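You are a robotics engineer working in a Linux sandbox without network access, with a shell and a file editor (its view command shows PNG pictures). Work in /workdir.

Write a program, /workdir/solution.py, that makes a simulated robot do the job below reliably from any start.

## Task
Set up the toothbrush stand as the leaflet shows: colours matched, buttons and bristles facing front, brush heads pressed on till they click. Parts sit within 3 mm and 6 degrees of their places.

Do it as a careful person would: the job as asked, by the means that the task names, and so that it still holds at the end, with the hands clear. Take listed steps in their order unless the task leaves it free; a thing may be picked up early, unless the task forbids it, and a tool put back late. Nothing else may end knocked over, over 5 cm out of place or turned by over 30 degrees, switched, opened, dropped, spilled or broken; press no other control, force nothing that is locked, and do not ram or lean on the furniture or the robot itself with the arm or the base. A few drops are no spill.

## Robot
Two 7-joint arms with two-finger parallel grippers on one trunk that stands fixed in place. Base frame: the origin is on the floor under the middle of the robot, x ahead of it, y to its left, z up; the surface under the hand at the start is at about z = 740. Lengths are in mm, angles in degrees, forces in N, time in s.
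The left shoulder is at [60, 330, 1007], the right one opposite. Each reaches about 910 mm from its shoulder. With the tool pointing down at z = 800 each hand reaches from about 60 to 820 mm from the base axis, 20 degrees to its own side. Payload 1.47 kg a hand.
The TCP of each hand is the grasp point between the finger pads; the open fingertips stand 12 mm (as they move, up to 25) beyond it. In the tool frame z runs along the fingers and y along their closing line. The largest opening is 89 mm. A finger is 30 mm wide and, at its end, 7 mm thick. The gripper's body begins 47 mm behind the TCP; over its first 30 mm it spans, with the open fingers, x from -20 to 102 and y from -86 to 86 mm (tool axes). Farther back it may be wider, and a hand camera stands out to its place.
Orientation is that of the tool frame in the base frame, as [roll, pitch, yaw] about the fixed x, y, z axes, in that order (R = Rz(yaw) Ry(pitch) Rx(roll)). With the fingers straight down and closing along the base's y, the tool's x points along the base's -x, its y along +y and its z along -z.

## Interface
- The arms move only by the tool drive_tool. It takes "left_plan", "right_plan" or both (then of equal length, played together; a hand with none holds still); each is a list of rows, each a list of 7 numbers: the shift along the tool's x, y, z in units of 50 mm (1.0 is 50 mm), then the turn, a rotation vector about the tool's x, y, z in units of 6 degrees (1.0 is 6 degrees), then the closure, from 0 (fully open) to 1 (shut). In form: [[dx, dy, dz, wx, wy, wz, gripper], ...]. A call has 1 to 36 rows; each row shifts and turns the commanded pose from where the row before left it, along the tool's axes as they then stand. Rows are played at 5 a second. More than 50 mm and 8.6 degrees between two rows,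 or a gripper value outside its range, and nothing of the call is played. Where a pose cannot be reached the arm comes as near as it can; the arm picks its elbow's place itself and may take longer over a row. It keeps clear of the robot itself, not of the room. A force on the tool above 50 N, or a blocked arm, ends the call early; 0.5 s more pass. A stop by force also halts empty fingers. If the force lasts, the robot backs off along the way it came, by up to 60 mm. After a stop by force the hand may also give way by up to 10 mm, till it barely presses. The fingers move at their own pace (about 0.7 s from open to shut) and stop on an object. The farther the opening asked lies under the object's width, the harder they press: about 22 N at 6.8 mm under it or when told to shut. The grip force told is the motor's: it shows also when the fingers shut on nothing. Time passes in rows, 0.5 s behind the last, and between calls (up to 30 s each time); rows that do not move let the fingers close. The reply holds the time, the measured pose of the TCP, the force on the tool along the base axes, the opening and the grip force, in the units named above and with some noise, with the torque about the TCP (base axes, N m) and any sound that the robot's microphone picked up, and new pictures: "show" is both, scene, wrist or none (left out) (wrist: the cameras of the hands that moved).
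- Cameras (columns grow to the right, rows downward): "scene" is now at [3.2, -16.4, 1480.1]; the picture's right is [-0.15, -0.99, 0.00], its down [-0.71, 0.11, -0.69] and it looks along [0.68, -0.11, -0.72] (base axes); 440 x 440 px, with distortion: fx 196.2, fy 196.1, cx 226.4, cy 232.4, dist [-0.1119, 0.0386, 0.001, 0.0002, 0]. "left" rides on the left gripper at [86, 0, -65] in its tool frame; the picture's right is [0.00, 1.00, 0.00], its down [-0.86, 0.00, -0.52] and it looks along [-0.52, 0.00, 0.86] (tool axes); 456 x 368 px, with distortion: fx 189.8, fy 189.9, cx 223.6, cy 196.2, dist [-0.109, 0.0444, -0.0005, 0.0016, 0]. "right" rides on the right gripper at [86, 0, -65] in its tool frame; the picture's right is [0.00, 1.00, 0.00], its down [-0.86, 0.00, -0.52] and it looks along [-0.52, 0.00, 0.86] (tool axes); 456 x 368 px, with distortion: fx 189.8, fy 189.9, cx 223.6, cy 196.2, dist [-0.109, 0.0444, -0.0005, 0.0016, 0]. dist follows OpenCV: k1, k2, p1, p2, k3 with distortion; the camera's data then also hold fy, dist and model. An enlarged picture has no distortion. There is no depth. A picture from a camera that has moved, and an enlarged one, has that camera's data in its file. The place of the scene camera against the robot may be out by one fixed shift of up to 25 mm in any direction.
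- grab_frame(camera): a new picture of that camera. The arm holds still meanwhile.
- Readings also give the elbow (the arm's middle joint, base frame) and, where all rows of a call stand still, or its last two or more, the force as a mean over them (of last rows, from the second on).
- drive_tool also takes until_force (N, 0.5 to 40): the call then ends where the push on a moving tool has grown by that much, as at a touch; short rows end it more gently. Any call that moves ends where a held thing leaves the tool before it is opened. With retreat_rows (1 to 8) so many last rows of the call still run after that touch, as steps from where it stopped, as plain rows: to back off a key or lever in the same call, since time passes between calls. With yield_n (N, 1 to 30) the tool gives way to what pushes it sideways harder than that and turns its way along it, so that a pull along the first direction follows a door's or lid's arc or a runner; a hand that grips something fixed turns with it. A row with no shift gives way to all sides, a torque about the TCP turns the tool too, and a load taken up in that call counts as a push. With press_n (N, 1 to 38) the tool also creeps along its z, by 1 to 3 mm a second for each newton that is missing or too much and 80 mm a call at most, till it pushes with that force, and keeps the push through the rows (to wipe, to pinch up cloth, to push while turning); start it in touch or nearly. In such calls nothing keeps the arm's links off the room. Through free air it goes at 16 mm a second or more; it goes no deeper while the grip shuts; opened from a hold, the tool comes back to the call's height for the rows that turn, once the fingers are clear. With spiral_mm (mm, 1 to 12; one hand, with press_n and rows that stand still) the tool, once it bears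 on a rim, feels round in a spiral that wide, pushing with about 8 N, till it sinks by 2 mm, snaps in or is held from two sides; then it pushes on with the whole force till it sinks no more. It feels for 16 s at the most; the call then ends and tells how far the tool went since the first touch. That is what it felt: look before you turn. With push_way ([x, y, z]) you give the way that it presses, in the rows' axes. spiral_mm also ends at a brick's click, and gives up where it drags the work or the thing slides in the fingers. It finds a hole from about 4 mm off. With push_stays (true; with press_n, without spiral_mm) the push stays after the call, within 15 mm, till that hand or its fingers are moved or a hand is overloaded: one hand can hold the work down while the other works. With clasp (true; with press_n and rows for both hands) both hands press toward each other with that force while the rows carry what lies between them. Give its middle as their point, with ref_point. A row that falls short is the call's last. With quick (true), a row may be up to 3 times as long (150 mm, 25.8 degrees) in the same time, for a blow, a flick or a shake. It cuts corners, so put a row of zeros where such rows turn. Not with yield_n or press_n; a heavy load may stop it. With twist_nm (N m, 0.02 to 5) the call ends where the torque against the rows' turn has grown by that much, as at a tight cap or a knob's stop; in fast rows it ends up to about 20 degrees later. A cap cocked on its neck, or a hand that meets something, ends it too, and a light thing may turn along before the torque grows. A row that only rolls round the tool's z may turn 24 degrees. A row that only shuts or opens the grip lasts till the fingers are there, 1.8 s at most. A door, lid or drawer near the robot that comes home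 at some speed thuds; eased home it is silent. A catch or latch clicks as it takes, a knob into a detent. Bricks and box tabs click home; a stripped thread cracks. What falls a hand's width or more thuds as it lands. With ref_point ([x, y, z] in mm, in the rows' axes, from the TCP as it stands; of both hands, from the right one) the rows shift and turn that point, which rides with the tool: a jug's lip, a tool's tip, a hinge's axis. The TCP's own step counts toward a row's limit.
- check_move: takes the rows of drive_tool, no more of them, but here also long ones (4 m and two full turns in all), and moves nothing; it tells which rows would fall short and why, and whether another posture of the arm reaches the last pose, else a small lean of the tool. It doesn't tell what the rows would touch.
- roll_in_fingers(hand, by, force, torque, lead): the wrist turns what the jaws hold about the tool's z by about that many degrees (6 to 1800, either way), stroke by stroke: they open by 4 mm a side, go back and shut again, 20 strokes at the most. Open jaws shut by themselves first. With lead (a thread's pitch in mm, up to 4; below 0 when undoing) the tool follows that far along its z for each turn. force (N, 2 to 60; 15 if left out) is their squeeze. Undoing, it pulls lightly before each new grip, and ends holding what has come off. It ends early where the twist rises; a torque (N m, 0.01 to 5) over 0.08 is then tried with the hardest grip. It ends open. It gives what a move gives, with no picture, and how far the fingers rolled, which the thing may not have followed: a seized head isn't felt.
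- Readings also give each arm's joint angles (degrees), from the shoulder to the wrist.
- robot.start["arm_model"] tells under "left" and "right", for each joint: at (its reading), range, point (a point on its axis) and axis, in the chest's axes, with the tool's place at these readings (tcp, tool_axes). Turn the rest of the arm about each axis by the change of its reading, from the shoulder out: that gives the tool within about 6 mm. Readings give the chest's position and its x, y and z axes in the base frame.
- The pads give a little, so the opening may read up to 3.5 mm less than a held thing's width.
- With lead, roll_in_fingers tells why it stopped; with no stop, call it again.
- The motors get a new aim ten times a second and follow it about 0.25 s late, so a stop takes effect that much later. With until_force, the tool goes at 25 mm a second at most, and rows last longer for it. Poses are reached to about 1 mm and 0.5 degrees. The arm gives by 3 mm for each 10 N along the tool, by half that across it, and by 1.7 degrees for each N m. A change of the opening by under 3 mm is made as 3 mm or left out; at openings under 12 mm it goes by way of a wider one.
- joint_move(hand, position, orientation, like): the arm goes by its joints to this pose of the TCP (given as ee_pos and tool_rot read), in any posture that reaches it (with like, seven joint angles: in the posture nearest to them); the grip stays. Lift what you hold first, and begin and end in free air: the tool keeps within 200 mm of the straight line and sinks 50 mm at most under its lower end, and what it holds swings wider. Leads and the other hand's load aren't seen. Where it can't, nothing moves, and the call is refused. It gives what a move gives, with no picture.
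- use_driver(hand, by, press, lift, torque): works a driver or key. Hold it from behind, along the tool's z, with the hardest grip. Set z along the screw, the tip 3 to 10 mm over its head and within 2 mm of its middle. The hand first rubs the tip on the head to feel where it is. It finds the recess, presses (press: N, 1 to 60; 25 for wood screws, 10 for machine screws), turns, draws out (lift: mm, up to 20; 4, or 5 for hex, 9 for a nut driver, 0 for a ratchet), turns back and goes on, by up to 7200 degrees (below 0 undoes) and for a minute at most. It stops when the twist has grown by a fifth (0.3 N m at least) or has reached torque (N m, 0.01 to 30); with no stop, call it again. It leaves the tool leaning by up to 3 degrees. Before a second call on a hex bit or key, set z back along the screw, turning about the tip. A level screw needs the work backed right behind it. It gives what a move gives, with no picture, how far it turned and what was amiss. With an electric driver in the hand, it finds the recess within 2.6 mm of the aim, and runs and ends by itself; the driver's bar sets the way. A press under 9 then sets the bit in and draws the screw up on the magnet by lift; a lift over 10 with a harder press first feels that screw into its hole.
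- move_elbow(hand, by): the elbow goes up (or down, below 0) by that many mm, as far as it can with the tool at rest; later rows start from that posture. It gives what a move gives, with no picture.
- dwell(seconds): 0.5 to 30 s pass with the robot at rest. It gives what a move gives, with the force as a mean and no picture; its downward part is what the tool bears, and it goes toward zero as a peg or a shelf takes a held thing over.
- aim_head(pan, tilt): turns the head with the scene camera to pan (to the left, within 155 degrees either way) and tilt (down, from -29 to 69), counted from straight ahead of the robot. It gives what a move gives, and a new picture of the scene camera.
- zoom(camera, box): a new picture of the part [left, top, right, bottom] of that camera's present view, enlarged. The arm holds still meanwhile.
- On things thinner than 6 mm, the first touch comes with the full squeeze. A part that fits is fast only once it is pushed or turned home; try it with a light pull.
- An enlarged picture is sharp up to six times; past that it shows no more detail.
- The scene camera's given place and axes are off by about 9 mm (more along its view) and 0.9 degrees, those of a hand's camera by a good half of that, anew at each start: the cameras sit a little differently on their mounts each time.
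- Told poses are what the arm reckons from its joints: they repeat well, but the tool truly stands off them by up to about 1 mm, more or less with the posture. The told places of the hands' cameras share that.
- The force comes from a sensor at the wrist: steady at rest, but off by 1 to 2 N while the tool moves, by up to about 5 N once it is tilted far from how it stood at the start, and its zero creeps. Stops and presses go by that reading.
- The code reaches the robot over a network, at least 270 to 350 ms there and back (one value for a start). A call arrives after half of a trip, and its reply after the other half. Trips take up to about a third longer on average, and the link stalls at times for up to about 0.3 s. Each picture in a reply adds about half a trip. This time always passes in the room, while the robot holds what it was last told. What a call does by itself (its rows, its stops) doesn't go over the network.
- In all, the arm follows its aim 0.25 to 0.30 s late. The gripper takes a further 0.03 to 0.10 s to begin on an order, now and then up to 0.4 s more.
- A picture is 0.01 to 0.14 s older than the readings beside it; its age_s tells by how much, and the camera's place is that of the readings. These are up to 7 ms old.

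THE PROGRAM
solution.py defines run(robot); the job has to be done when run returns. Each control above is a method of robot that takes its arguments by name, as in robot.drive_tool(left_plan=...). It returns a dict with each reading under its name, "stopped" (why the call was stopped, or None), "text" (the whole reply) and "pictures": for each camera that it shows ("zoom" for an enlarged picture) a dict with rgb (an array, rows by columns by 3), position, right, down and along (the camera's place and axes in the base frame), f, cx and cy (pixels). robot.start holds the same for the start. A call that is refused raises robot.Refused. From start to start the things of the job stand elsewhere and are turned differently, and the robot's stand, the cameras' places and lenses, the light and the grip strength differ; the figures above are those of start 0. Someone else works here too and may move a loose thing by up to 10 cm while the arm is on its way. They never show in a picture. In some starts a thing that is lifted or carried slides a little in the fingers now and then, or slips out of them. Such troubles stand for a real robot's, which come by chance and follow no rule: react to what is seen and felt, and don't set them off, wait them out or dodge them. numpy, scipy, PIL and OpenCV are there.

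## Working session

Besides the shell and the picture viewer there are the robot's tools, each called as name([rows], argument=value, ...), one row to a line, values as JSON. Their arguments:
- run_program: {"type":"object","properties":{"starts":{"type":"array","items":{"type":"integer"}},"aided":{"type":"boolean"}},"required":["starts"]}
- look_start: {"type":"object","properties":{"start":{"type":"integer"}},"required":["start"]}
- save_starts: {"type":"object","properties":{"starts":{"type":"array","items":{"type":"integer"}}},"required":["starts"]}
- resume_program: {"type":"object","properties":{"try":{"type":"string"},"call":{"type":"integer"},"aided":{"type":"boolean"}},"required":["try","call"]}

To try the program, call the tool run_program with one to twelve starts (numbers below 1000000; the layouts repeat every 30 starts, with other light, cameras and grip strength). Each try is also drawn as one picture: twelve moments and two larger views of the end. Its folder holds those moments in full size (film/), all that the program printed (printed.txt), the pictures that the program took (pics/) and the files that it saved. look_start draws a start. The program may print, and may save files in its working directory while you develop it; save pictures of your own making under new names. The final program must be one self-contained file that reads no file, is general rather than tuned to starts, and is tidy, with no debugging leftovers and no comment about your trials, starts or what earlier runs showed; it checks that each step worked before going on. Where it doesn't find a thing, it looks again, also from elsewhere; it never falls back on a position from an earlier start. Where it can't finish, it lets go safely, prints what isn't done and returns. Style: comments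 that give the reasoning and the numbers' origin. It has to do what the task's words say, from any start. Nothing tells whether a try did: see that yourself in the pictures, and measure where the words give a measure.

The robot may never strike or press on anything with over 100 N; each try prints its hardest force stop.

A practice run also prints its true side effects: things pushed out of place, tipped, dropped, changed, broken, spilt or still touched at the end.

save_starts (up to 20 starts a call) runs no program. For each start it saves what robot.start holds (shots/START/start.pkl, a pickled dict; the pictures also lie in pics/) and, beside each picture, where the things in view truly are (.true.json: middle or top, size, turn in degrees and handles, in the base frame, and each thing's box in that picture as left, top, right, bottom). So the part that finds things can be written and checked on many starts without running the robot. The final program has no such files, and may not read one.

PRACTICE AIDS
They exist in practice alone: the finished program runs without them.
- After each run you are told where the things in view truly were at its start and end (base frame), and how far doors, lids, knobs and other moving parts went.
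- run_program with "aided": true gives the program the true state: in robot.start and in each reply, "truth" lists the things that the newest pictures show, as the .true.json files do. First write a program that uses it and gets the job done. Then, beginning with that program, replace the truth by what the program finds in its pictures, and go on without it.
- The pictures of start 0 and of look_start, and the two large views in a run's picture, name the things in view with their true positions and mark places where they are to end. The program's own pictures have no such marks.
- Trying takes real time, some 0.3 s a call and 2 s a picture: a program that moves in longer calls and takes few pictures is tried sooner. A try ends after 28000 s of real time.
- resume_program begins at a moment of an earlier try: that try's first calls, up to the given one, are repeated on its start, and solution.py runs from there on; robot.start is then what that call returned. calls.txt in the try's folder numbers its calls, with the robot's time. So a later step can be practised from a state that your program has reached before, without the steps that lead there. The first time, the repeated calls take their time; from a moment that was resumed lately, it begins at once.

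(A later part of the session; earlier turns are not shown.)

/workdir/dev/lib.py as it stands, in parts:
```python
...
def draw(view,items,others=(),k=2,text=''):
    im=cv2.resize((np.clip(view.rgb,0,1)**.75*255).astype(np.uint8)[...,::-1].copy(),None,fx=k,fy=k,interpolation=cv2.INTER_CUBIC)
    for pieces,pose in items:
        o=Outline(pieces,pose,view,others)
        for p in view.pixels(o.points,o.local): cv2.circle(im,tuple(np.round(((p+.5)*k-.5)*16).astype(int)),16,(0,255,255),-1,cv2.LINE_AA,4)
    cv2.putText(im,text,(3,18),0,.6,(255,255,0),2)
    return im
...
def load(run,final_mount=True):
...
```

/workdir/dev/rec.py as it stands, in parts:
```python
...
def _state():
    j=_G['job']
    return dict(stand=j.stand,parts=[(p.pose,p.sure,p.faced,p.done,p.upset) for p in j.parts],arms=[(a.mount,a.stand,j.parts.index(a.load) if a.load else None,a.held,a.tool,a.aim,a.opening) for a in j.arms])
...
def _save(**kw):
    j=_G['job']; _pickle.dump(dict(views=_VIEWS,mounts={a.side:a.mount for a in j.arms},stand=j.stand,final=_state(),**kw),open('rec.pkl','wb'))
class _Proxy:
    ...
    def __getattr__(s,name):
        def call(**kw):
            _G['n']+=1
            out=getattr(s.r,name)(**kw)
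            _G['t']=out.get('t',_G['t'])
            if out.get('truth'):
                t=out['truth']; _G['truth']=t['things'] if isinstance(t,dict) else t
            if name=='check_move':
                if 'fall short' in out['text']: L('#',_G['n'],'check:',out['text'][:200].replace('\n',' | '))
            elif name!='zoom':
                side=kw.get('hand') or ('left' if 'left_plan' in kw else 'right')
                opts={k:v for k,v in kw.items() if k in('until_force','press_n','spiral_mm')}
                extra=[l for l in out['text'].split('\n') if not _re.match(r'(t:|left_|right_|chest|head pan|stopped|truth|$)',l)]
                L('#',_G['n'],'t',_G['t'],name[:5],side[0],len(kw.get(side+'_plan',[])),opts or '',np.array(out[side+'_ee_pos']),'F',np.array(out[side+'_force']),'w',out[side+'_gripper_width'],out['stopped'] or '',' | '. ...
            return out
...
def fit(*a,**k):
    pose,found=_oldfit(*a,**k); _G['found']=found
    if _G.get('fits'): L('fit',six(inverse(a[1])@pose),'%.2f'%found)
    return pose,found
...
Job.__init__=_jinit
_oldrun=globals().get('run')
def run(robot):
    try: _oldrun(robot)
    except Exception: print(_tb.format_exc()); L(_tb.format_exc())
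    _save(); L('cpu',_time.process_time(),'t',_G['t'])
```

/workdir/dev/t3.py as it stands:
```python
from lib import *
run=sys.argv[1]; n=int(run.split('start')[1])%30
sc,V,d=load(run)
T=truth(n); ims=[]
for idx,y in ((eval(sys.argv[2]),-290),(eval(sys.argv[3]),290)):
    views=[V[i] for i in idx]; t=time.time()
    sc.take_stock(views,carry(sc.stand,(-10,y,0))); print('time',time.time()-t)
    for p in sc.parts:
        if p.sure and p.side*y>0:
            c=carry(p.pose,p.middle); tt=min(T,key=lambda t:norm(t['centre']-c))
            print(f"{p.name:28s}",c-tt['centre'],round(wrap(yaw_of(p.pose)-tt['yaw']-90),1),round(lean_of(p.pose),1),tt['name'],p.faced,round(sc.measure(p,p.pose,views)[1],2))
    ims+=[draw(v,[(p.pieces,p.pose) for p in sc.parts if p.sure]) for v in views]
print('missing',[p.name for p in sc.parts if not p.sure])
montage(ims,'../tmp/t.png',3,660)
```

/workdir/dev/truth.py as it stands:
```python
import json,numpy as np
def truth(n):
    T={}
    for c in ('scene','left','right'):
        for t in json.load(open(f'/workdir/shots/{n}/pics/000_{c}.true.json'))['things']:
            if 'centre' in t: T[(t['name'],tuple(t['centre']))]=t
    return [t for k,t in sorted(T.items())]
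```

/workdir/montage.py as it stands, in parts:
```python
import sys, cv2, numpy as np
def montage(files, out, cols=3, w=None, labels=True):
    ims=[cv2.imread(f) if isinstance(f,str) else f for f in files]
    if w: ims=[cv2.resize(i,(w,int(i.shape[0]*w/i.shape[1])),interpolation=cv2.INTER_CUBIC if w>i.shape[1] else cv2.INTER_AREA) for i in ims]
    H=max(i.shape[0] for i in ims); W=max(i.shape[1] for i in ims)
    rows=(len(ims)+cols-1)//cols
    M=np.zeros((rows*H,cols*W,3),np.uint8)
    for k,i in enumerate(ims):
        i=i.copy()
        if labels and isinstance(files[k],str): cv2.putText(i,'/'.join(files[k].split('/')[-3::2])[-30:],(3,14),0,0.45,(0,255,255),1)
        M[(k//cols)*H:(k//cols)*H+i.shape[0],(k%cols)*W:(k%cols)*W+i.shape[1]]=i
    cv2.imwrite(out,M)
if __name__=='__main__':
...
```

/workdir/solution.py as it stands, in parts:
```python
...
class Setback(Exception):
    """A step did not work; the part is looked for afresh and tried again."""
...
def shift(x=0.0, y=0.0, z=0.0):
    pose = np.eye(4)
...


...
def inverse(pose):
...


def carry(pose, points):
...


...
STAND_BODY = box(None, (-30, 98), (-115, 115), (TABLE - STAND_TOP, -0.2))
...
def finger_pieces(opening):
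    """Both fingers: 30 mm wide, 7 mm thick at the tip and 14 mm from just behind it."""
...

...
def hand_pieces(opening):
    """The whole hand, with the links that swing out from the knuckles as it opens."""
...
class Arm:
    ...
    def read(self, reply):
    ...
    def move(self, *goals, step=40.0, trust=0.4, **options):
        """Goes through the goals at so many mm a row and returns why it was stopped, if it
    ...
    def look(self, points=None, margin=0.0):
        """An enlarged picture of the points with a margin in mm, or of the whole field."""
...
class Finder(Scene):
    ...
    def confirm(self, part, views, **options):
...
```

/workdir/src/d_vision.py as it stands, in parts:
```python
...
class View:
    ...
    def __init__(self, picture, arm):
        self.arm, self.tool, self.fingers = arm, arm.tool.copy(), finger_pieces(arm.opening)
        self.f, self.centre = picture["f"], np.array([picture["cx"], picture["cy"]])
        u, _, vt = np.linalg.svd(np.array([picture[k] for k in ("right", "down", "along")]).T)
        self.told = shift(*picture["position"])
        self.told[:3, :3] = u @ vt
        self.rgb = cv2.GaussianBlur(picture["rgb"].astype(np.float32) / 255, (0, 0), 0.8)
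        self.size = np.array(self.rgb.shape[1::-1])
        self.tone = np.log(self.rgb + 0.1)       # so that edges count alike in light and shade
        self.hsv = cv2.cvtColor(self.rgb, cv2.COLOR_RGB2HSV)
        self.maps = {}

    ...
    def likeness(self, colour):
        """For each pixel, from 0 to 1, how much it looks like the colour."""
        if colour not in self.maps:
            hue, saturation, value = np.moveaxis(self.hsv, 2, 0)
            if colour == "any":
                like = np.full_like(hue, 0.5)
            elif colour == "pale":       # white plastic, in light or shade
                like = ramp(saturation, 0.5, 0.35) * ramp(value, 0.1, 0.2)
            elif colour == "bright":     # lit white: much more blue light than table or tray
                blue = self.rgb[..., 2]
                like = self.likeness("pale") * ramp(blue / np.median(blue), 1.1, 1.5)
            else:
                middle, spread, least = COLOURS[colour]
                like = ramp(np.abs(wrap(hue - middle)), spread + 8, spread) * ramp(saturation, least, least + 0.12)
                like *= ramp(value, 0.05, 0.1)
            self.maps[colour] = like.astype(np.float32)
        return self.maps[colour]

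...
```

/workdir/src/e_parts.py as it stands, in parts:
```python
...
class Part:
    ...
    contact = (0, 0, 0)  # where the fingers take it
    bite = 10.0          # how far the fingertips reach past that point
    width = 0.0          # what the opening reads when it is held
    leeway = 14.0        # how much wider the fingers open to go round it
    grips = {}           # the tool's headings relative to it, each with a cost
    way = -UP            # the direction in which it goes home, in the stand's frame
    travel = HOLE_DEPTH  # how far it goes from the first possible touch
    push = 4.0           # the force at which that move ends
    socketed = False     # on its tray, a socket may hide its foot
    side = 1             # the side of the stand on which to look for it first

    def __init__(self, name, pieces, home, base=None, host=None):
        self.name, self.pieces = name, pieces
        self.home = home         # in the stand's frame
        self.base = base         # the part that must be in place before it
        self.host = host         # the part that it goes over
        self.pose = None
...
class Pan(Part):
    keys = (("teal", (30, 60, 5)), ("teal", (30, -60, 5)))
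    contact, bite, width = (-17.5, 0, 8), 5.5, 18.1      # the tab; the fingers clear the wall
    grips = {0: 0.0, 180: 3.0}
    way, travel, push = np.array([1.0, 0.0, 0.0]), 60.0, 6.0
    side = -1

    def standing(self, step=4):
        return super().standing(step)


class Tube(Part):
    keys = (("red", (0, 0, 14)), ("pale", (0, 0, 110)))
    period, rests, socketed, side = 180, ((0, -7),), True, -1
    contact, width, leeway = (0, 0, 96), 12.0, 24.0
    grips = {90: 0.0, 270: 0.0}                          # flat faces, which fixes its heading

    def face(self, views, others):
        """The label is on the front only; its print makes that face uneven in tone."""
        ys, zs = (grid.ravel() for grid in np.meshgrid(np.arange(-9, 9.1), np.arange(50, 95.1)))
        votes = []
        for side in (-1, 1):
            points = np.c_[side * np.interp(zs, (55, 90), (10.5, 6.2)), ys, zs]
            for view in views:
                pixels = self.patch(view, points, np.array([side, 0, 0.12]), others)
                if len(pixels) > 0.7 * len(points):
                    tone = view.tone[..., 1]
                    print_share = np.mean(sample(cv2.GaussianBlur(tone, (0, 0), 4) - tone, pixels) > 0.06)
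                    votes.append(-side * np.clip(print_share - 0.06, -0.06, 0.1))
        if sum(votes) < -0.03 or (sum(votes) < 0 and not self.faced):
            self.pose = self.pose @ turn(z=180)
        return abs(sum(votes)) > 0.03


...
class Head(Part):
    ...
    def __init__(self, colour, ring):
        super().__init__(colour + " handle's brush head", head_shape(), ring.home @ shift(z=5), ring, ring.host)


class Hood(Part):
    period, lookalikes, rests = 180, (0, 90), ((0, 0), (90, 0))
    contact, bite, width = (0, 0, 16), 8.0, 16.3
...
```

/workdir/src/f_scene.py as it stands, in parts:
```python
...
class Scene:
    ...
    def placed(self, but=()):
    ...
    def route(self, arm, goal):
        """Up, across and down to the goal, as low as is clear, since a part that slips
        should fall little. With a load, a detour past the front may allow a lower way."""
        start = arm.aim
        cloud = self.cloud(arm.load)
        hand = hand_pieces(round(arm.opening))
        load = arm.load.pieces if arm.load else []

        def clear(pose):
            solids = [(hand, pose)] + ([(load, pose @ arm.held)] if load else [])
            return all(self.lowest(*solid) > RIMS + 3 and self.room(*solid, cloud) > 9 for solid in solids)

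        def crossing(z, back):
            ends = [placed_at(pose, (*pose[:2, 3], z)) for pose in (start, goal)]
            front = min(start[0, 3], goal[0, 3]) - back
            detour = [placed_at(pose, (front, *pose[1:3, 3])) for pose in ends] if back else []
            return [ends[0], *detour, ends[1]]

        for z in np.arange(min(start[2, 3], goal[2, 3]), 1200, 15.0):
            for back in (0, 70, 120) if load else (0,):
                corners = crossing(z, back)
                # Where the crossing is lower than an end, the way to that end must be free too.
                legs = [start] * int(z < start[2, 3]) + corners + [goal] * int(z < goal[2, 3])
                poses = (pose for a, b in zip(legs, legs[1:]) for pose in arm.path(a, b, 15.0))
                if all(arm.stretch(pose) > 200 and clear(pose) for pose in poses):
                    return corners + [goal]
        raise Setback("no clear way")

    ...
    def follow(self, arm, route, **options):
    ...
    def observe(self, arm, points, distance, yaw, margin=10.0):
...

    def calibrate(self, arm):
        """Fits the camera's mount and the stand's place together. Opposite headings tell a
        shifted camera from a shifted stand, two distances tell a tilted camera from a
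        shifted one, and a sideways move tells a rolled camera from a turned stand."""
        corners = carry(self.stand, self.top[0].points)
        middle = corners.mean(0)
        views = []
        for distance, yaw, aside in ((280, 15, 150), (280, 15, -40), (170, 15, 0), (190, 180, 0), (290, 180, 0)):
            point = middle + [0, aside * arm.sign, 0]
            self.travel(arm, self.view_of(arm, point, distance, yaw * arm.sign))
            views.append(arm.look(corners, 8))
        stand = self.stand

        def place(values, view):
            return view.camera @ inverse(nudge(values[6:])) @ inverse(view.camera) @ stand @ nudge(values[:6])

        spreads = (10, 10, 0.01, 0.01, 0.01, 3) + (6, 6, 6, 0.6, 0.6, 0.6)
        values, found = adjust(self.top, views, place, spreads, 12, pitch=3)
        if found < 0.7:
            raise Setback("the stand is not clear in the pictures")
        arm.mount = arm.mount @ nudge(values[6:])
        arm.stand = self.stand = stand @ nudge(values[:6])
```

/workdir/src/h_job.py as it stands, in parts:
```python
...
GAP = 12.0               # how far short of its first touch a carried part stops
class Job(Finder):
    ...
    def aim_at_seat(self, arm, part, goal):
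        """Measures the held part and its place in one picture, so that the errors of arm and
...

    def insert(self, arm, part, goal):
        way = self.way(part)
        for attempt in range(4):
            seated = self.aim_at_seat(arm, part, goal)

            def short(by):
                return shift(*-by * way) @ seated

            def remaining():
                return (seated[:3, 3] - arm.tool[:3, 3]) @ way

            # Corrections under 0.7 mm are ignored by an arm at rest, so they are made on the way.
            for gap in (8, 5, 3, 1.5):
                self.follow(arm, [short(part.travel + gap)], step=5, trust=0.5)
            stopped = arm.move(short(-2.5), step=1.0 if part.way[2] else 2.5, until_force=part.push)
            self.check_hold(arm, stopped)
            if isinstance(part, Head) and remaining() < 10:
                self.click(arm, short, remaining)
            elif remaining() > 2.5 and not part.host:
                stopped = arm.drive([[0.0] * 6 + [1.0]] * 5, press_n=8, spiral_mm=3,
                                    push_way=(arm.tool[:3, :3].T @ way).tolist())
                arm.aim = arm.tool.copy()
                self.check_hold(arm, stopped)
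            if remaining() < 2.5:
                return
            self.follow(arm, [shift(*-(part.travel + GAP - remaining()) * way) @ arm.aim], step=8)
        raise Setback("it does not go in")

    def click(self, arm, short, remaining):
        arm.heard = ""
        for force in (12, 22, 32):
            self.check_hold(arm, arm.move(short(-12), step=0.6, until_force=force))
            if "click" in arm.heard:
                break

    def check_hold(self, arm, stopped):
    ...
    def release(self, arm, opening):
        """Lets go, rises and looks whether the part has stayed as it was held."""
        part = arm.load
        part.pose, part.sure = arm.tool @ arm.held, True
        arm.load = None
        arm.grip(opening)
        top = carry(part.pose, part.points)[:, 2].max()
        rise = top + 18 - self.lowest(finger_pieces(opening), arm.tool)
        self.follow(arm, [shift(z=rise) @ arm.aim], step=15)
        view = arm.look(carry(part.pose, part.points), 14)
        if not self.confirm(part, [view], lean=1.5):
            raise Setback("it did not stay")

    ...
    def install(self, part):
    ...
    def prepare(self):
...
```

```bash
cd /workdir && cut -c1-220 runs/011_start3/log.txt | grep -v "^ *view" | tail -n 120
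```

```text
# 1 t 3.6 drive r 14  [ 349.4 -449.7 1079.6] F [ 0.   0.3 -0.1] w 88.8  right joints allow a turn about the tool's z of: [360.0, -60.0]
# 2 t 5.4 joint r 0  [ 349.9 -450.  1079.6] F [ 0.  -0.2  0.2] w 88.8  
# 3 t 8.2 drive l 6  [ 349.9  449.3 1079.9] F [0.  0.  0.1] w 88.8  left joints allow a turn about the tool's z of: [60.0, -360.0]
# 4 t 10.8 joint l 0  [ 349.7  450.3 1079.5] F [0.2 0.2 0.2] w 88.8  
# 5 t 13.6 drive r 10  [ 418.3  -59.3 1100.3] F [0.2 0.1 0.9] w 88.8  right joints allow a turn about the tool's z of: [310.0, -40.0]
> calibrate left
  # 7 t 18.0 drive r 12  [ 350.  -450.4 1080.2] F [0.1 0.1 0.3] w 88.8  right joints allow a turn about the tool's z of: [360.0, -120.0]
  # 9 t 21.4 drive l 10  [451.8 261.1 982.5] F [ 0.   0.  -0.1] w 88.8  left joints allow a turn about the tool's z of: [30.0, -330.0]
  # 12 t 24.5 drive l 7  [451.7  72.  982.1] F [0.1 0.  0. ] w 88.8  left joints allow a turn about the tool's z of: [40.0, -300.0]
  # 15 t 27.4 drive l 6  [485.  121.2 877.4] F [ 0.4 -0.1  0. ] w 88.8  left joints allow a turn about the tool's z of: [30.0, -320.0]
  # 18 t 33.6 drive l 23  [425.1 112.5 896.1] F [-0.2  0.4  0.2] w 88.8  left joints allow a turn about the tool's z of: [200.0, -140.0]
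  # 21 t 36.4 drive l 6  [401.5 111.6 986.7] F [0.3 0.  0.8] w 88.8  left joints allow a turn about the tool's z of: [260.0, -180.0]
< calibrate None mount [ 5.24  3.63  5.61  0.18 -0.45  0.43] stand [427.01 115.86 781.01   0.    -0.01  -0.04] 
> survey -10 290
  # 24 t 43.1 drive l 22  [ 404.   397.3 1014.1] F [0.  0.  0.1] w 88.8  left joints allow a turn about the tool's z of: [90.0, -330.0]
  # 27 t 47.1 drive l 12  [ 423.3  390.3 1013.6] F [-0.1  0.1  0.1] w 88.8  left joints allow a turn about the tool's z of: [160.0, -250.0]
  # 30 t 51.5 drive l 14  [ 432.9  411.  1013.5] F [0.1 0.  0. ] w 88.8  left joints allow a turn about the tool's z of: [240.0, -160.0]
  > seek green handle
  < seek True pose [516.29 485.78 744.94  -0.    -0.04  32.24] yaw 32.2 mine-true [0.81 0.5  0.94] dyaw 2.2 tilt 0 
  > seek pink handle
  < seek True pose [ 516.04  325.72  744.38   -0.     -0.05 -164.58] yaw -164.6 mine-true [1.52 0.91 0.38] dyaw -179.6 tilt 0 
  > seek blue handle
  < seek True pose [516.25 405.82 744.69  -0.01  -0.03 -18.35] yaw -18.3 mine-true [0.73 0.99 0.69] dyaw 6.7 tilt 0 
  > seek paste tube
  < seek False  
  > seek sand timer
  < seek False  
  > seek beaker
  < seek False  
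  > seek green handle's brush head
  < seek True pose [446.37 325.77 744.51   0.01   0.01  -2.72] yaw -2.7 mine-true [1.12 0.87 0.51] dyaw -2.7 tilt 0 cpu 8.8
  > seek pink handle's brush head
  < seek True pose [446.55 406.26 744.25  -0.     0.01   1.49] yaw 1.5 mine-true [1.31 1.21 0.25] dyaw 1.5 tilt 0 cpu 8.7
  > seek blue handle's brush head
  < seek True pose [446.47 485.8  743.6    0.01   0.01  -6.52] yaw -6.5 mine-true [ 1.24  1.06 -0.4 ] dyaw -6.5 tilt 0 cpu 8.6
  > seek green hood
  < seek True pose [378.77 485.5  744.07  -0.     0.   178.46] yaw 178.5 mine-true [1.77 0.5  0.57] dyaw 178.5 tilt 0 
  > seek pink hood
  < seek True pose [378.22 326.05 744.21  -0.     0.    -1.99] yaw -2.0 mine-true [1.22 1.05 0.71] dyaw -2.0 tilt 0 
  > seek blue hood
  < seek True pose [401.3  434.03 743.52   0.    -0.   141.66] yaw 141.7 mine-true [1.3  1.03 0.02] dyaw 0.7 tilt 0 
  > seek drip pan
  < seek False  
  > seek green name ring
  < seek True pose [316.1  406.19 751.41   0.    -0.    -0.  ] yaw -0.0 mine-true [ 1.1   1.19 -0.09] dyaw -0.0 tilt 0 
  > seek pink name ring
  < seek True pose [316.1  486.45 751.69  -0.    -0.    -0.  ] yaw -0.0 mine-true [1.1  1.45 0.19] dyaw -0.0 tilt 0 
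  > seek blue name ring
  < seek True pose [316.11 325.94 752.83  -0.    -0.    -0.  ] yaw -0.0 mine-true [1.11 0.94 1.33] dyaw -0.0 tilt 0 
< survey None  cpu 29.9
> calibrate right
  # 32 t 86.9 drive l 21  [ 350.1  449.8 1080.1] F [ 0.2 -0.5  0. ] w 88.8  left joints allow a turn about the tool's z of: [120.0, -360.0]
  # 34 t 91.0 drive r 15  [460.  -33.9 982.1] F [-0.2 -0.4  0. ] w 88.8  right joints allow a turn about the tool's z of: [300.0, -40.0]
  # 37 t 94.2 drive r 7  [459.9 155.9 981.1] F [-0.1 -0.4  0.5] w 88.8  right joints allow a turn about the tool's z of: [310.0, -70.0]
  # 40 t 97.0 drive r 6  [493.5 106.7 877.3] F [-0.2 -0.3  0.4] w 88.8  right joints allow a turn about the tool's z of: [320.0, -70.0]
  # 43 t 103.3 drive r 23  [433.1 115.1 896.5] F [-0.3 -0.3  0.1] w 88.8  right joints allow a turn about the tool's z of: [160.0, -230.0]
  # 46 t 106.1 drive r 6  [409.7 115.9 985.2] F [-0.5 -0.3 -0.8] w 88.8  right joints allow a turn about the tool's z of: [120.0, -240.0]
< calibrate None mount [1.83 2.59 9.65 0.45 0.14 0.51] stand [425.36 115.67 781.01   0.02  -0.01  -0.01] cpu 1.2
> survey -10 -290
  # 49 t 113.2 drive r 24  [ 400.4 -169.3 1014.1] F [-0.3 -0.2  0.1] w 88.8  right joints allow a turn about the tool's z of: [310.0, -100.0]
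  # 52 t 117.7 drive r 14  [ 421.2 -158.7 1014.4] F [-0.4 -0.4  0.2] w 88.8  right joints allow a turn about the tool's z of: [220.0, -190.0]
  # 55 t 122.2 drive r 14  [ 430.1 -179.7 1013.5] F [-0.2 -0.1  0.1] w 88.8  right joints allow a turn about the tool's z of: [130.0, -270.0]
  > seek paste tube
  < seek False  
  > seek sand timer
  < seek True pose [ 407.83 -194.05  742.61    0.01    0.01   -0.  ] yaw -0.0 mine-true [-1.16  0.94 -1.39] dyaw 22.0 tilt 0 
  > seek beaker
  < seek True pose [ 484.17 -243.61  744.09    0.03    0.02    0.  ] yaw 0.0 mine-true [-0.82  1.37 -0.41] dyaw 0.0 tilt 0 
  > seek drip pan
  < seek True pose [ 312.77 -174.1   744.1    -0.02   -0.02   -0.05] yaw -0.1 mine-true [-2.23  0.89  0.11] dyaw -0.1 tilt 0 cpu 2.8
< survey None  cpu 3.7
> install drip pan
  > at_home drip pan
  < at_home False off seat [ -82.55 -289.8    -2.09   -0.04   -0.     -0.05] | off home [ -82.55 -289.8    -2.09   -0.04   -0.     -0.05] 
  > plan drip pan
  < plan (left,[-17.5   0.   27.5  -0.  180.   -0. ],[395.37 115.69 746.3    0.02  -0.01  -0.01])  
  > approach left drip pan
    # 57 t 131.4 drive r 21  [ 349.9 -450.7 1079.9] F [-0.3  0.   0.2] w 88.8  right joints allow a turn about the tool's z of: [320.0, -120.0]
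    # 59 t 138.2 drive l 24  [ 295.5 -174.3  800.1] F [-0.1  0.3  0. ] w 31.7  left joints allow a turn about the tool's z of: [90.0, -320.0]
    > confirm drip pan
      fit [ 2.46  0.03 -0.43 -0.02  0.1   0.02] 0.84
    < confirm True pose [ 315.23 -174.07  743.67   -0.04    0.08   -0.03] yaw -0.0 mine-true [ 0.24  0.93 -0.35] dyaw -0.0 tilt 0 
  < approach True  
  > pick left drip pan
    # 61 t 139.8 drive l 1  [ 298.4 -173.9  795.5] F [ 0.1  0.1 -0.2] w 31.7  left joints allow a turn about the tool's z of: [90.0, -330.0]
    # 62 t 142.1 drive l 7 {'until_force': 4} [ 298.4 -173.5  770.7] F [-0.1  0.3  0. ] w 31.7  left joints allow a turn about the tool's z of: [90.0, -330.0]
    # 63 t 143.5 drive l 2  [ 298.5 -173.7  771.1] F [ 0.2 -0.1  0.3] w 17.9  left joints allow a turn about the tool's z of: [90.0, -330.0]
  < pick None held [-16.82   0.1   27.37   0.42 179.88  -0.25] 
  # 65 t 146.7 drive l 10  [306.1 116.4 774.7] F [ 0.3  0.2 -0.8] w 17.9  left joints allow a turn about the tool's z of: [40.0, -310.0]
  > insert left drip pan
    > aim_at_seat left drip pan
      > in_hand left
        fit [ 0.03  0.27 -0.35  0.17 -0.2  -0.06] 0.89
        fit [ 0.05  0.33  6.63  0.18 -0.21 -0.06] 0.89
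        fit [ 0.07  0.37 13.63  0.18 -0.21 -0.05] 0.89
        fit [ 0.65  0.29  5.46  0.14 -9.18 -0.01] 0.89
        fit [-1.02  0.3  -0.05  0.21  8.78 -0.1 ] 0.90
        fit [-1.56  0.37 13.04  0.14  1.78  0.02] 0.73
        fit [ 0.1   0.35  6.85  0.21  8.77 -0.1 ] 0.89
      < in_hand True held [-16.85   0.38  27.72   0.33 179.68  -0.52] mine-true [-0.09 -0.02  0.09] dyaw 0.3 tilt 0 
      fit [-0.64  0.08 -0.01  0.   -0.   -0.  ] 0.13
    < aim_at_seat [ 380.31  115.74  774.11   -0.39 -179.69    0.52]  
    # 67 t 148.7 drive l 2  [312.7 115.6 774.5] F [ 0.   0.4 -0.4] w 17.9  left joints allow a turn about the tool's z of: [30.0, -310.0]
    # 68 t 149.7 drive l 1  [315.1 115.4 774.3] F [ 0.1  0.2 -0.6] w 17.9  left joints allow a turn about the tool's z of: [30.0, -310.0]
    # 69 t 150.7 drive l 1  [317.3 115.7 774.5] F [-0.1  0.  -0.5] w 17.9  left joints allow a turn about the tool's z of: [30.0, -310.0]
    # 70 t 151.8 drive l 1  [318.3 116.5 773.3] F [-1.8 -0.1 -1. ] w 17.9  left joints allow a turn about the tool's z of: [30.0, -310.0]
    # 71 t 153.3 drive l 26 {'until_force': 6.0} [319.4 116.2 773.8] F [-0.1  0.1 -0.5] w 17.9 stopped in row 3 (left hand): the force on the tool changed by as much as was asked; the commanded pose now lies on the row's
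    # 72 t 160.4 drive l 5 {'press_n': 8, 'spiral_mm': 3} [390.5 116.8 775.7] F [ 0.2  0.1 -0.7] w 17.9 stopped in row 5 (left hand): it sank and bears again, or is held from two sides; the commanded pose is now the meas
  > release left
    # 73 t 161.8 drive l 2  [390.2 116.6 775.6] F [ 0.   0.1 -0.2] w 32.0  left joints allow a turn about the tool's z of: [30.0, -360.0]
    # 74 t 163.0 drive l 2  [390.1 116.5 804.3] F [-0.1  0.2 -0.5] w 32.0  left joints allow a turn about the tool's z of: [20.0, -320.0]
    > confirm drip pan
      fit [ 1.32  0.28 -4.22  0.52 -0.68 -0.87] 0.37
    < confirm False pose [407.21 117.1  747.89   0.53  -0.02  -0.39] yaw -0.4 mine-true [1.21 0.9  1.9 ] dyaw 0.6 tilt 0 
  < release RAISED Setback('it did not stay')
cpu 38.110989348 t 163.0
```

View /workdir/runs/011_start3/film.png

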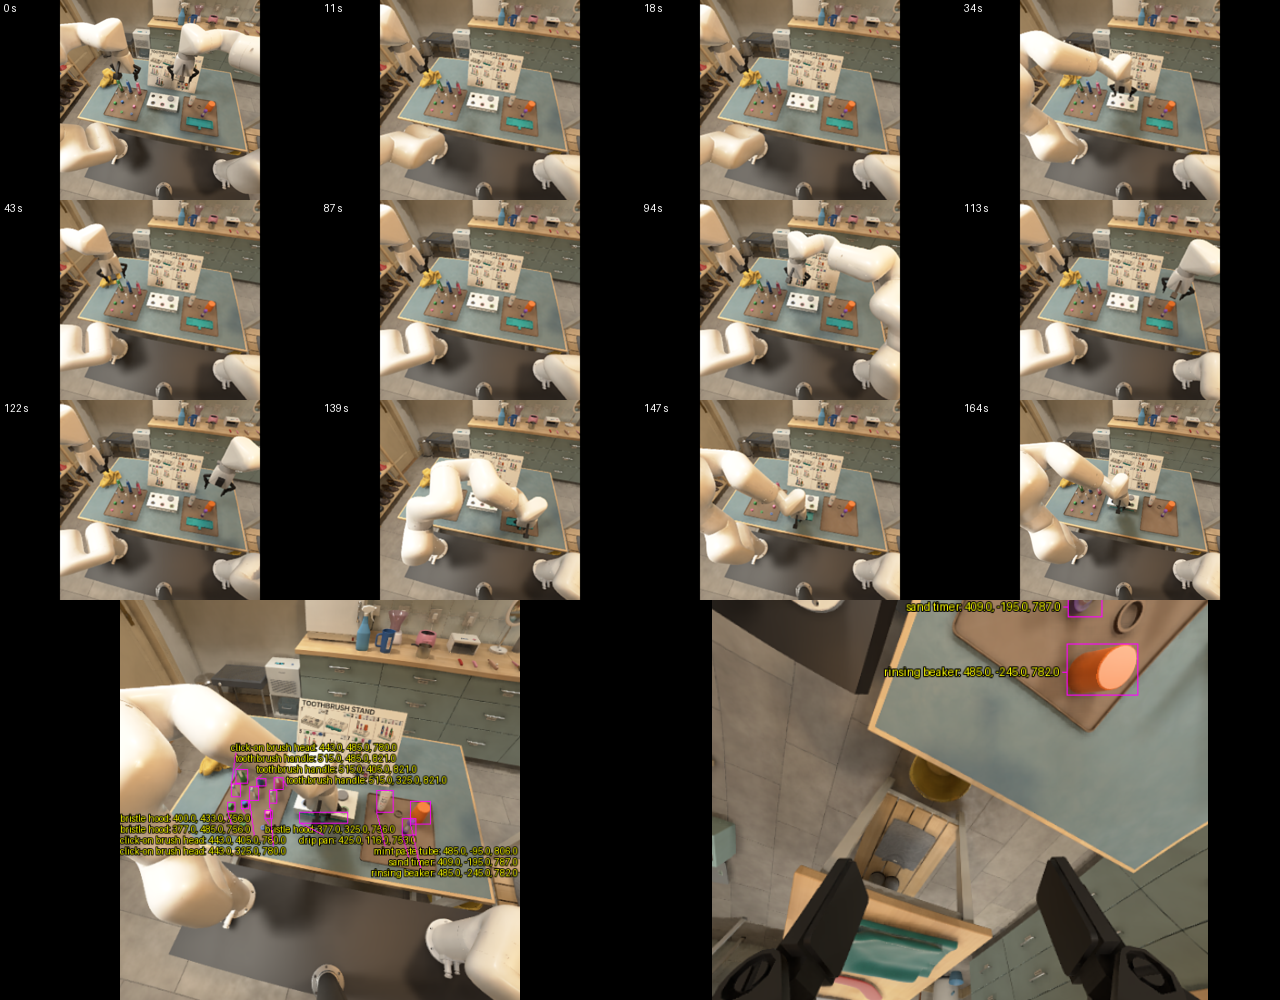

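```bash
cd /workdir && cat >> dev/lib.py <<'EOF'
def restore(sc,st):
    sc.stand=st['stand']
    for p,s in zip(sc.parts,st['parts']): p.pose,p.sure,p.faced,p.done,p.upset=s[:5]
    for a,s in zip(sc.arms,st['arms']):
        a.mount,a.stand,l,a.held,a.tool,a.aim,a.opening=s[:7]; a.load=None if l is None else sc.parts[l]
def show(run,ns,cols=2,width=700,overlay=True,out='tmp/t.png'):
    sc,V,d=load(run); ims=[]
    for n in ns:
        v=V[n]; st=d['views'][n]['state']
        nxt=d['views'][n+1]['state'] if n+1<len(V) else d['final']
        restore(sc,nxt if overlay=='after' else st)
        for a in sc.arms: a.mount=d['mounts'][a.side]
        items=[(p.pieces,p.pose) for p in sc.placed()]+[(sc.top,v.arm.stand if v.arm.stand is not None else sc.stand)]
        if v.arm.load: items.append((v.arm.load.pieces,v.tool@v.arm.held))
        im=draw(v,items if overlay else [],k=2,text=str(n)); f=f'/tmp/v{n}.png'; cv2.imwrite(f,im); ims.append(f)
    import subprocess; subprocess.run(['python3','/workdir/montage.py','/workdir/'+out,str(cols),str(width)]+ims)
EOF
cat > dev/show.py <<'EOF'
from lib import *
a=sys.argv; show(a[1],[int(x) for x in a[2].split(',')],int(a[3]) if len(a)>3 else 2,int(a[4]) if len(a)>4 else 700,{'0':False,'1':True,'2':'after'}[a[5] if len(a)>5 else '1'])
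EOF
cd dev && grep view ../runs/011_start3/log.txt | tail -4; python3 show.py 011_start3 17,18,19,14
```

```text
  view 16 call 56
    view 17 call 60
      view 18 call 66
    view 19 call 75
```

View /workdir/tmp/t.png

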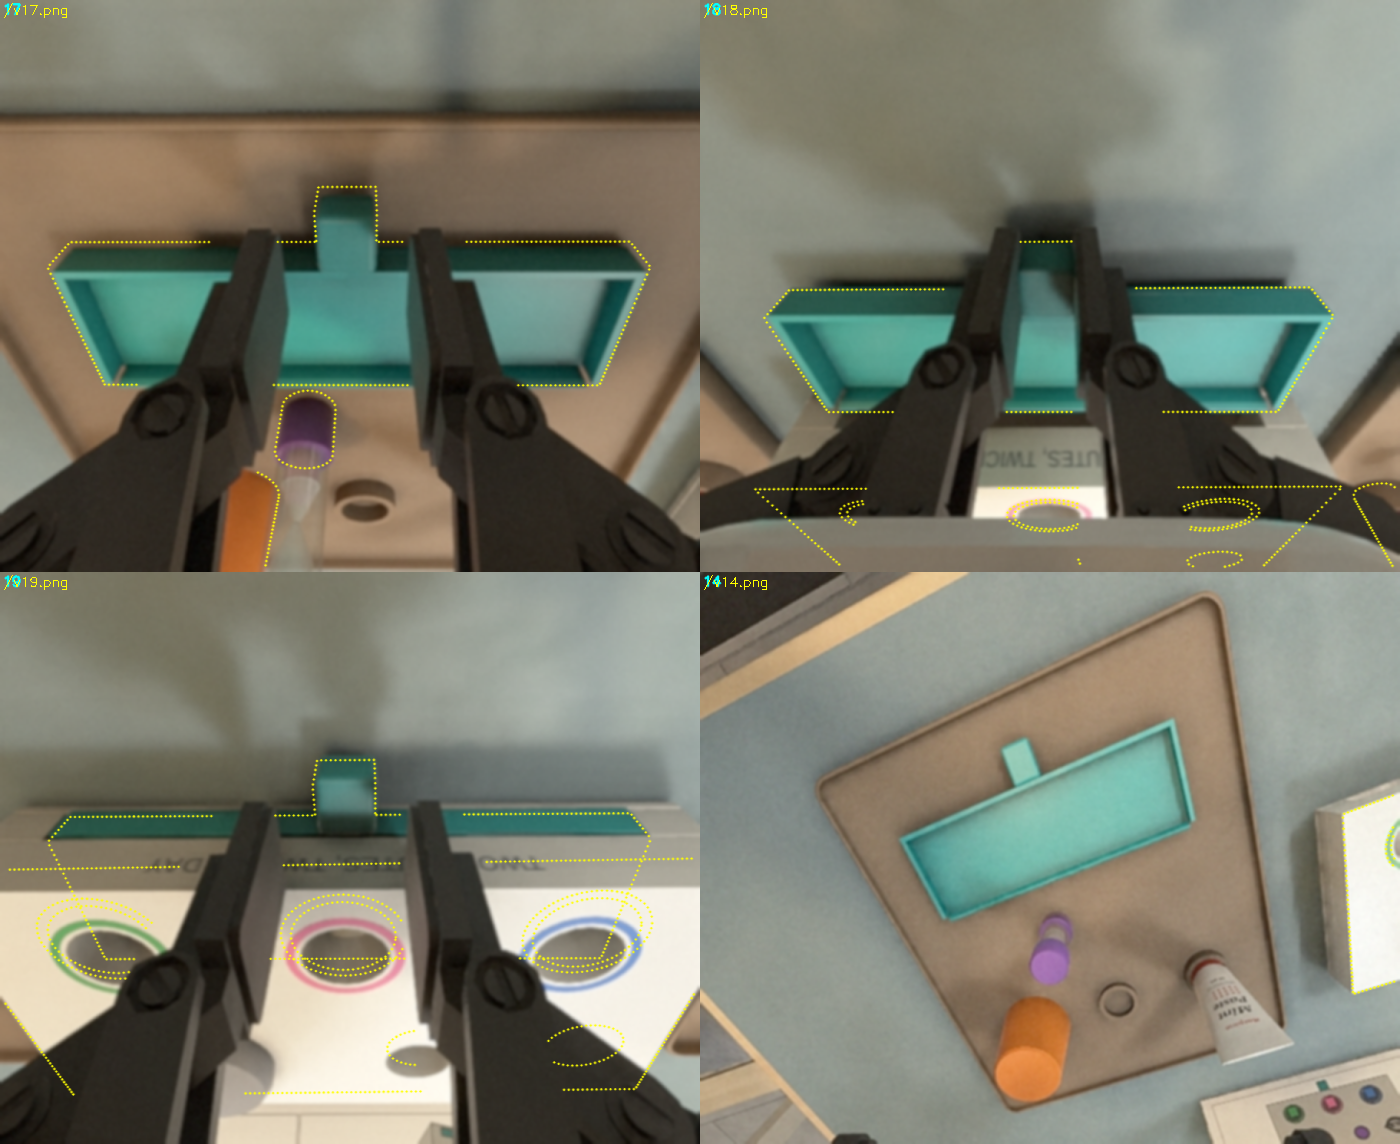

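```bash
cd /workdir
python3 - <<'EOF'
import re
def sub(f,a,b,c=1):
    s=open(f).read(); assert a in s,(f,a); open(f,'w').write(s.replace(a,b,c))
sub('src/d_vision.py','''        self.arm, self.tool, self.fingers = arm, arm.tool.copy(), finger_pieces(arm.opening)
''','''        self.arm, self.tool = arm, arm.tool.copy()
        self.fingers = hand_pieces(round(arm.opening))[:5]           # with their links and the palm
''')
sub('src/d_vision.py','''            else:
                middle, spread, least''','''            elif colour == "near red":   # within 14 mm of red, at the distance of a survey
                like = cv2.dilate(self.likeness("red"), np.ones((int(28 * self.f / 330),) * 2))
            else:
                middle, spread, least''')
sub('src/e_parts.py','''keys = (("red", (0, 0, 14)), ("pale", (0, 0, 110)))''','''keys = (("near red", (0, 0, 15)), ("pale", (0, 0, 110)))''')
sub('src/e_parts.py','''np.array([1.0, 0.0, 0.0]), 60.0, 6.0''','''np.array([1.0, 0.0, 0.0]), 63.0, 4.0''')
sub('src/e_parts.py','''ring.home @ shift(z=5), ring, ring.host)
''','''ring.home @ shift(z=5), ring, ring.host)

    def standing(self, step=60):
        return super().standing(step)
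''')
sub('src/f_scene.py','''    def calibrate(self, arm):''','''    def track_stand(self, view, reach):
        """The stand is light enough to slide. Follows it, with all that is on it."""
        arm = view.arm
        pose, found = fit(self.top, arm.stand, [view], (reach, reach, 0.01, 0.01, 0.01, reach / 4), reach,
                          [(part.pieces, part.pose) for part in self.placed() if part.sure and not part.done])
        if found < 0.6:
            return False
        self.move_stand(pose @ inverse(arm.stand))
        return True

    def move_stand(self, change):
        self.stand = change @ self.stand
        for arm in self.arms:
            arm.stand = change @ arm.stand
        for part in self.parts:
            if part.done:
                part.pose = change @ part.pose

    def look_at_stand(self, arm):
        view = self.observe(arm, carry(self.stand, STAND_BODY.points), 220, 10 * arm.sign)
        if not self.track_stand(view, 12):
            raise Setback("the stand has moved")
        return view

    def calibrate(self, arm):''')
sub('src/f_scene.py','''            front = min(start[0, 3], goal[0, 3]) - back
''','''            front = self.stand[0, 3] - back
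''')
sub('src/f_scene.py','''            for back in (0, 70, 120) if load else (0,):''','''            for back in (0, 80, 130) if load else (0,):''')
s=open('src/h_job.py').read()
a=s.index('    def insert(self'); b=s.index('    def click(')
s=s[:a]+'''    def insert(self, arm, part, goal):
        way = self.way(part)
        for offset in part.tries:
            seated = shift(*offset) @ self.aim_at_seat(arm, part, goal)

            def short(by):
                return shift(*-by * way) @ seated

            def remaining():
                return (seated[:3, 3] - arm.tool[:3, 3]) @ way

            # Corrections under 0.7 mm are ignored by an arm at rest, so they are made on the way.
            for gap in (8, 5, 2):
                self.follow(arm, [short(part.travel + gap)], step=5, trust=0.5)
            stopped = arm.move(short(-2.5), step=1.0, until_force=part.push)
            self.check_hold(arm, stopped)
            if isinstance(part, Head) and remaining() < 10:
                self.click(arm, short, remaining)
            if remaining() < 2.5:
                return
            self.follow(arm, [shift(*-(part.travel + GAP - remaining()) * way) @ arm.aim], step=8)
        raise Setback("it does not go in")

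'''+s[b:]
s=s.replace('''        view = arm.look(carry(part.pose, part.points), 14)
        if not self.confirm(part, [view], lean=1.5):''','''        view = self.look_at_stand(arm) if isinstance(part, Pan) else arm.look(carry(part.pose, part.points), 14)
        if not self.confirm(part, [view], lean=1.5):''')
open('src/h_job.py','w').write(s)
sub('src/e_parts.py','''    socketed = False ''','''    tries = ((0, 0, 0), (0, 0, 0), (0.7, 0, 0), (-0.7, 0, 0), (0, 0.7, 0), (0, -0.7, 0))  # aims, if it is stopped
    socketed = False ''')
sub('src/e_parts.py','''63.0, 4.0
''','''63.0, 4.0
    tries = ((0, 0, 0.9), (0, 0, 1.7), (0, 0, 0.2), (0, 0.8, 1), (0, -0.8, 1))    # the slot is 1 to 2 mm higher
''')
# dev: states for resuming
s=open('dev/rec.py').read()
s=s.replace('''_oldrun=globals()''','''_oldinstall=Job.install
def _install(self,part):
    _STATES.append((part.name,_G['n'],_state(),[(a.closure,{k:v for k,v in a.lens.items() if k!='rgb'}) for a in self.arms])); return _oldinstall(self,part)
Job.install=_install
_oldrun=globals()''').replace("final=_state(),","final=_state(),states=_STATES,").replace("(t:|left_|right_|","(t:|left_|right_|left joints|right joints|")
open('dev/rec.py','w').write(s)
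EOF
cat > resume.py <<'EOF'
"""resume.py RUN 'part name' [extra dev files]: builds a solution.py that resumes at that part; prints the call number"""
import sys,pickle,base64,subprocess,glob
d=pickle.load(open(glob.glob(f'/workdir/runs/{sys.argv[1]}*/rec.pkl')[0],'rb'))
name,n,st,ex=[s for s in d['states'] if sys.argv[2] in s[0]][0]
open('/workdir/dev/_resume.py','w').write(f'''
import base64 as _b64
_ST,_EX=_pickle.loads(_b64.b64decode({base64.b64encode(pickle.dumps((st,ex)))!r}))
_arminit=Arm.__init__
def _ainit(self,robot,side):
    robot.start.setdefault('pictures',{{}})[side]=dict(_EX[int(side=='left')][1],rgb=np.zeros((368,456,3))); _arminit(self,robot,side)
Arm.__init__=_ainit
def _prepare(self):
    self.stand=_ST['stand']; _G['n']={n}
    for p,s in zip(self.parts,_ST['parts']): p.pose,p.sure,p.faced,p.done,p.upset=s[:5]
    for a,s,e in zip(self.arms,_ST['arms'],_EX):
        a.mount,a.stand,l,a.held,a.tool,a.aim,a.opening=s[:7]; a.closure=e[0]
Job.prepare=_prepare
''')
subprocess.run(['python3','/workdir/build.py','dev/rec.py','dev/_resume.py']+sys.argv[3:]); print(name,'call',n)
EOF
cat > src/i_run.py <<'EOF'
def run(robot):
    job = Job(robot)
    job.prepare()
    for part in job.parts:
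        if not part.done:
            job.install(part)
        if not part.done:
            break
EOF
cd dev; python3 t3.py 011_start3 6,7,8 14,15,16 2>&1 | tail -22; cd ..; python3 build.py dev/rec.py
```

```text
time 0.3467061519622803
time 0.35416483879089355
missing ['drip pan', 'paste tube', 'sand timer', 'beaker', 'green handle', 'pink handle', 'blue handle', 'green name ring', 'pink name ring', 'blue name ring', "green handle's brush head", "pink handle's brush head", "blue handle's brush head", 'green hood', 'pink hood', 'blue hood']
```

```bash
cd /workdir/dev && cat t3.py && python3 t3.py 011_start3 6,7,8 14,15,16 2>&1 | head -30; grep -n view ../runs/011_start3/log.txt | head -20
```

```text
from lib import *
run=sys.argv[1]; n=int(run.split('start')[1])%30
sc,V,d=load(run)
T=truth(n); ims=[]
for idx,y in ((eval(sys.argv[2]),-290),(eval(sys.argv[3]),290)):
    views=[V[i] for i in idx]; t=time.time()
    sc.take_stock(views,carry(sc.stand,(-10,y,0))); print('time',time.time()-t)
    for p in sc.parts:
        if p.sure and p.side*y>0:
            c=carry(p.pose,p.middle); tt=min(T,key=lambda t:norm(t['centre']-c))
            print(f"{p.name:28s}",c-tt['centre'],round(wrap(yaw_of(p.pose)-tt['yaw']-90),1),round(lean_of(p.pose),1),tt['name'],p.faced,round(sc.measure(p,p.pose,views)[1],2))
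    ims+=[draw(v,[(p.pieces,p.pose) for p in sc.parts if p.sure]) for v in views]
print('missing',[p.name for p in sc.parts if not p.sure])
montage(ims,'../tmp/t.png',3,660)
time 0.40485525131225586
time 0.44371533393859863
missing ['drip pan', 'paste tube', 'sand timer', 'beaker', 'green handle', 'pink handle', 'blue handle', 'green name ring', 'pink name ring', 'blue name ring', "green handle's brush head", "pink handle's brush head", "blue handle's brush head", 'green hood', 'pink hood', 'blue hood']
6:view 0 call 6
10:  view 1 call 10
12:  view 2 call 13
14:  view 3 call 16
16:  view 4 call 19
18:  view 5 call 22
22:  view 6 call 25
24:  view 7 call 28
26:  view 8 call 31
63:  view 9 call 35
65:  view 10 call 38
67:  view 11 call 41
69:  view 12 call 44
71:  view 13 call 47
75:  view 14 call 50
77:  view 15 call 53
79:  view 16 call 56
97:    view 17 call 60
110:      view 18 call 66
131:    view 19 call 75
```

```bash
cd /workdir/dev && python3 t3.py 011_start3 14,15,16 6,7,8 2>&1 | head -30
```

```text
time 10.013538122177124
drip pan                     [-2.23  0.89  0.11] -0.1 0.0 drip pan True 0.73
paste tube                   [-0.97  0.69  2.1 ] 0.4 0.0 mint paste tube True 0.87
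sand timer                   [-1.16  0.94 -1.39] 22.0 0.0 sand timer True 0.77
beaker                       [-0.82  1.37 -0.41] 0.0 0.0 rinsing beaker True 0.89
time 13.54053258895874
green handle                 [0.81 0.5  0.91] 2.3 0.0 toothbrush handle True 0.79
pink handle                  [0.52 0.59 0.46] 5.2 0.0 toothbrush handle True 0.79
blue handle                  [0.74 0.99 0.67] 6.4 0.0 toothbrush handle True 0.77
green name ring              [ 1.1   1.19 -0.09] -0.0 0.0 name ring True 0.77
pink name ring               [1.1  1.44 0.2 ] -0.0 0.0 name ring True 0.77
blue name ring               [1.11 0.94 1.33] -0.0 0.0 name ring True 0.89
green handle's brush head    [1.12 0.9  0.7 ] -2.3 0.1 click-on brush head True 0.83
pink handle's brush head     [1.26 1.15 0.18] -0.2 0.1 click-on brush head True 0.8
blue handle's brush head     [ 1.23  0.97 -0.18] -8.7 0.1 click-on brush head True 0.63
green hood                   [1.78 0.46 0.65] -0.8 0.0 bristle hood True 0.85
pink hood                    [1.25 1.06 0.85] -2.0 0.0 bristle hood True 0.68
blue hood                    [1.32 1.01 0.13] 0.2 0.0 bristle hood True 0.88
missing []
```

run_program(starts=[3], aided=true)

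```text
start 3: the program ran to its end; ended at 159 s after 76 calls; force stops 0; side effects: none; picture: runs/012_start3/film.png
truly, at the start (base frame, mm): toothbrush handle middle [515.0, 405.0, 821.0], turned -115.0 degrees; name ring middle [315.0, 325.0, 754.0], turned -90.0 degrees; bristle hood middle [400.0, 433.0, 756.0], turned 51.0 degrees; toothbrush handle middle [515.0, 325.0, 821.0], turned -75.0 degrees; name ring middle [315.0, 485.0, 754.0], turned -90.0 degrees; bristle hood middle [377.0, 325.0, 756.0], turned -90.0 degrees; toothbrush handle middle [515.0, 485.0, 821.0], turned -60.0 degrees; name ring middle [315.0, 405.0, 754.0], turned -90.0 degrees; bristle hood middle [377.0, 485.0, 756.0], turned -90.0 degrees; drip pan middle [334.0, -175.0, 751.0], turned -90.0 degrees; mint paste tube middle [485.0, -95.0, 806.0], turned -90.0 degrees; sand timer middle [409.0, -195.0, 787.0], turned -112.0 degrees; rinsing beaker middle [485.0, -245.0, 782.0], turned -90.0 degrees; click-on brush head middle [443.0, 485.0, 780.0], turned -90.0 degrees; click-on brush head middle [443.0, 405.0, 780.0], turned -90.0 degrees; click-on brush head middle [443.0, 325.0, 780.0], turned -90.0 degrees
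truly, at the end (base frame, mm): toothbrush handle middle [515.0, 405.0, 821.0], turned -115.0 degrees; name ring middle [315.0, 325.0, 754.0], turned -90.0 degrees; bristle hood middle [400.0, 433.0, 756.0], turned 51.0 degrees; toothbrush handle middle [515.0, 325.0, 821.0], turned -75.0 degrees; name ring middle [315.0, 485.0, 754.0], turned -90.0 degrees; bristle hood middle [377.0, 325.0, 756.0], turned -90.0 degrees; toothbrush handle middle [515.0, 485.0, 821.0], turned -60.0 degrees; name ring middle [315.0, 405.0, 754.0], turned -90.0 degrees; bristle hood middle [347.0, 489.0, 756.0], turned -90.0 degrees; drip pan middle [416.0, 115.0, 753.0], turned -90.0 degrees; mint paste tube middle [485.0, -95.0, 806.0], turned -90.0 degrees; sand timer middle [409.0, -195.0, 787.0], turned -113.0 degrees; rinsing beaker middle [485.0, -245.0, 782.0], turned -90.0 degrees; click-on brush head middle [443.0, 485.0, 780.0], turned -90.0 degrees; click-on brush head middle [443.0, 405.0, 780.0], turned -90.0 degrees; click-on brush head middle [443.0, 325.0, 780.0], turned -90.0 degrees
drip pan: it did not stay
```

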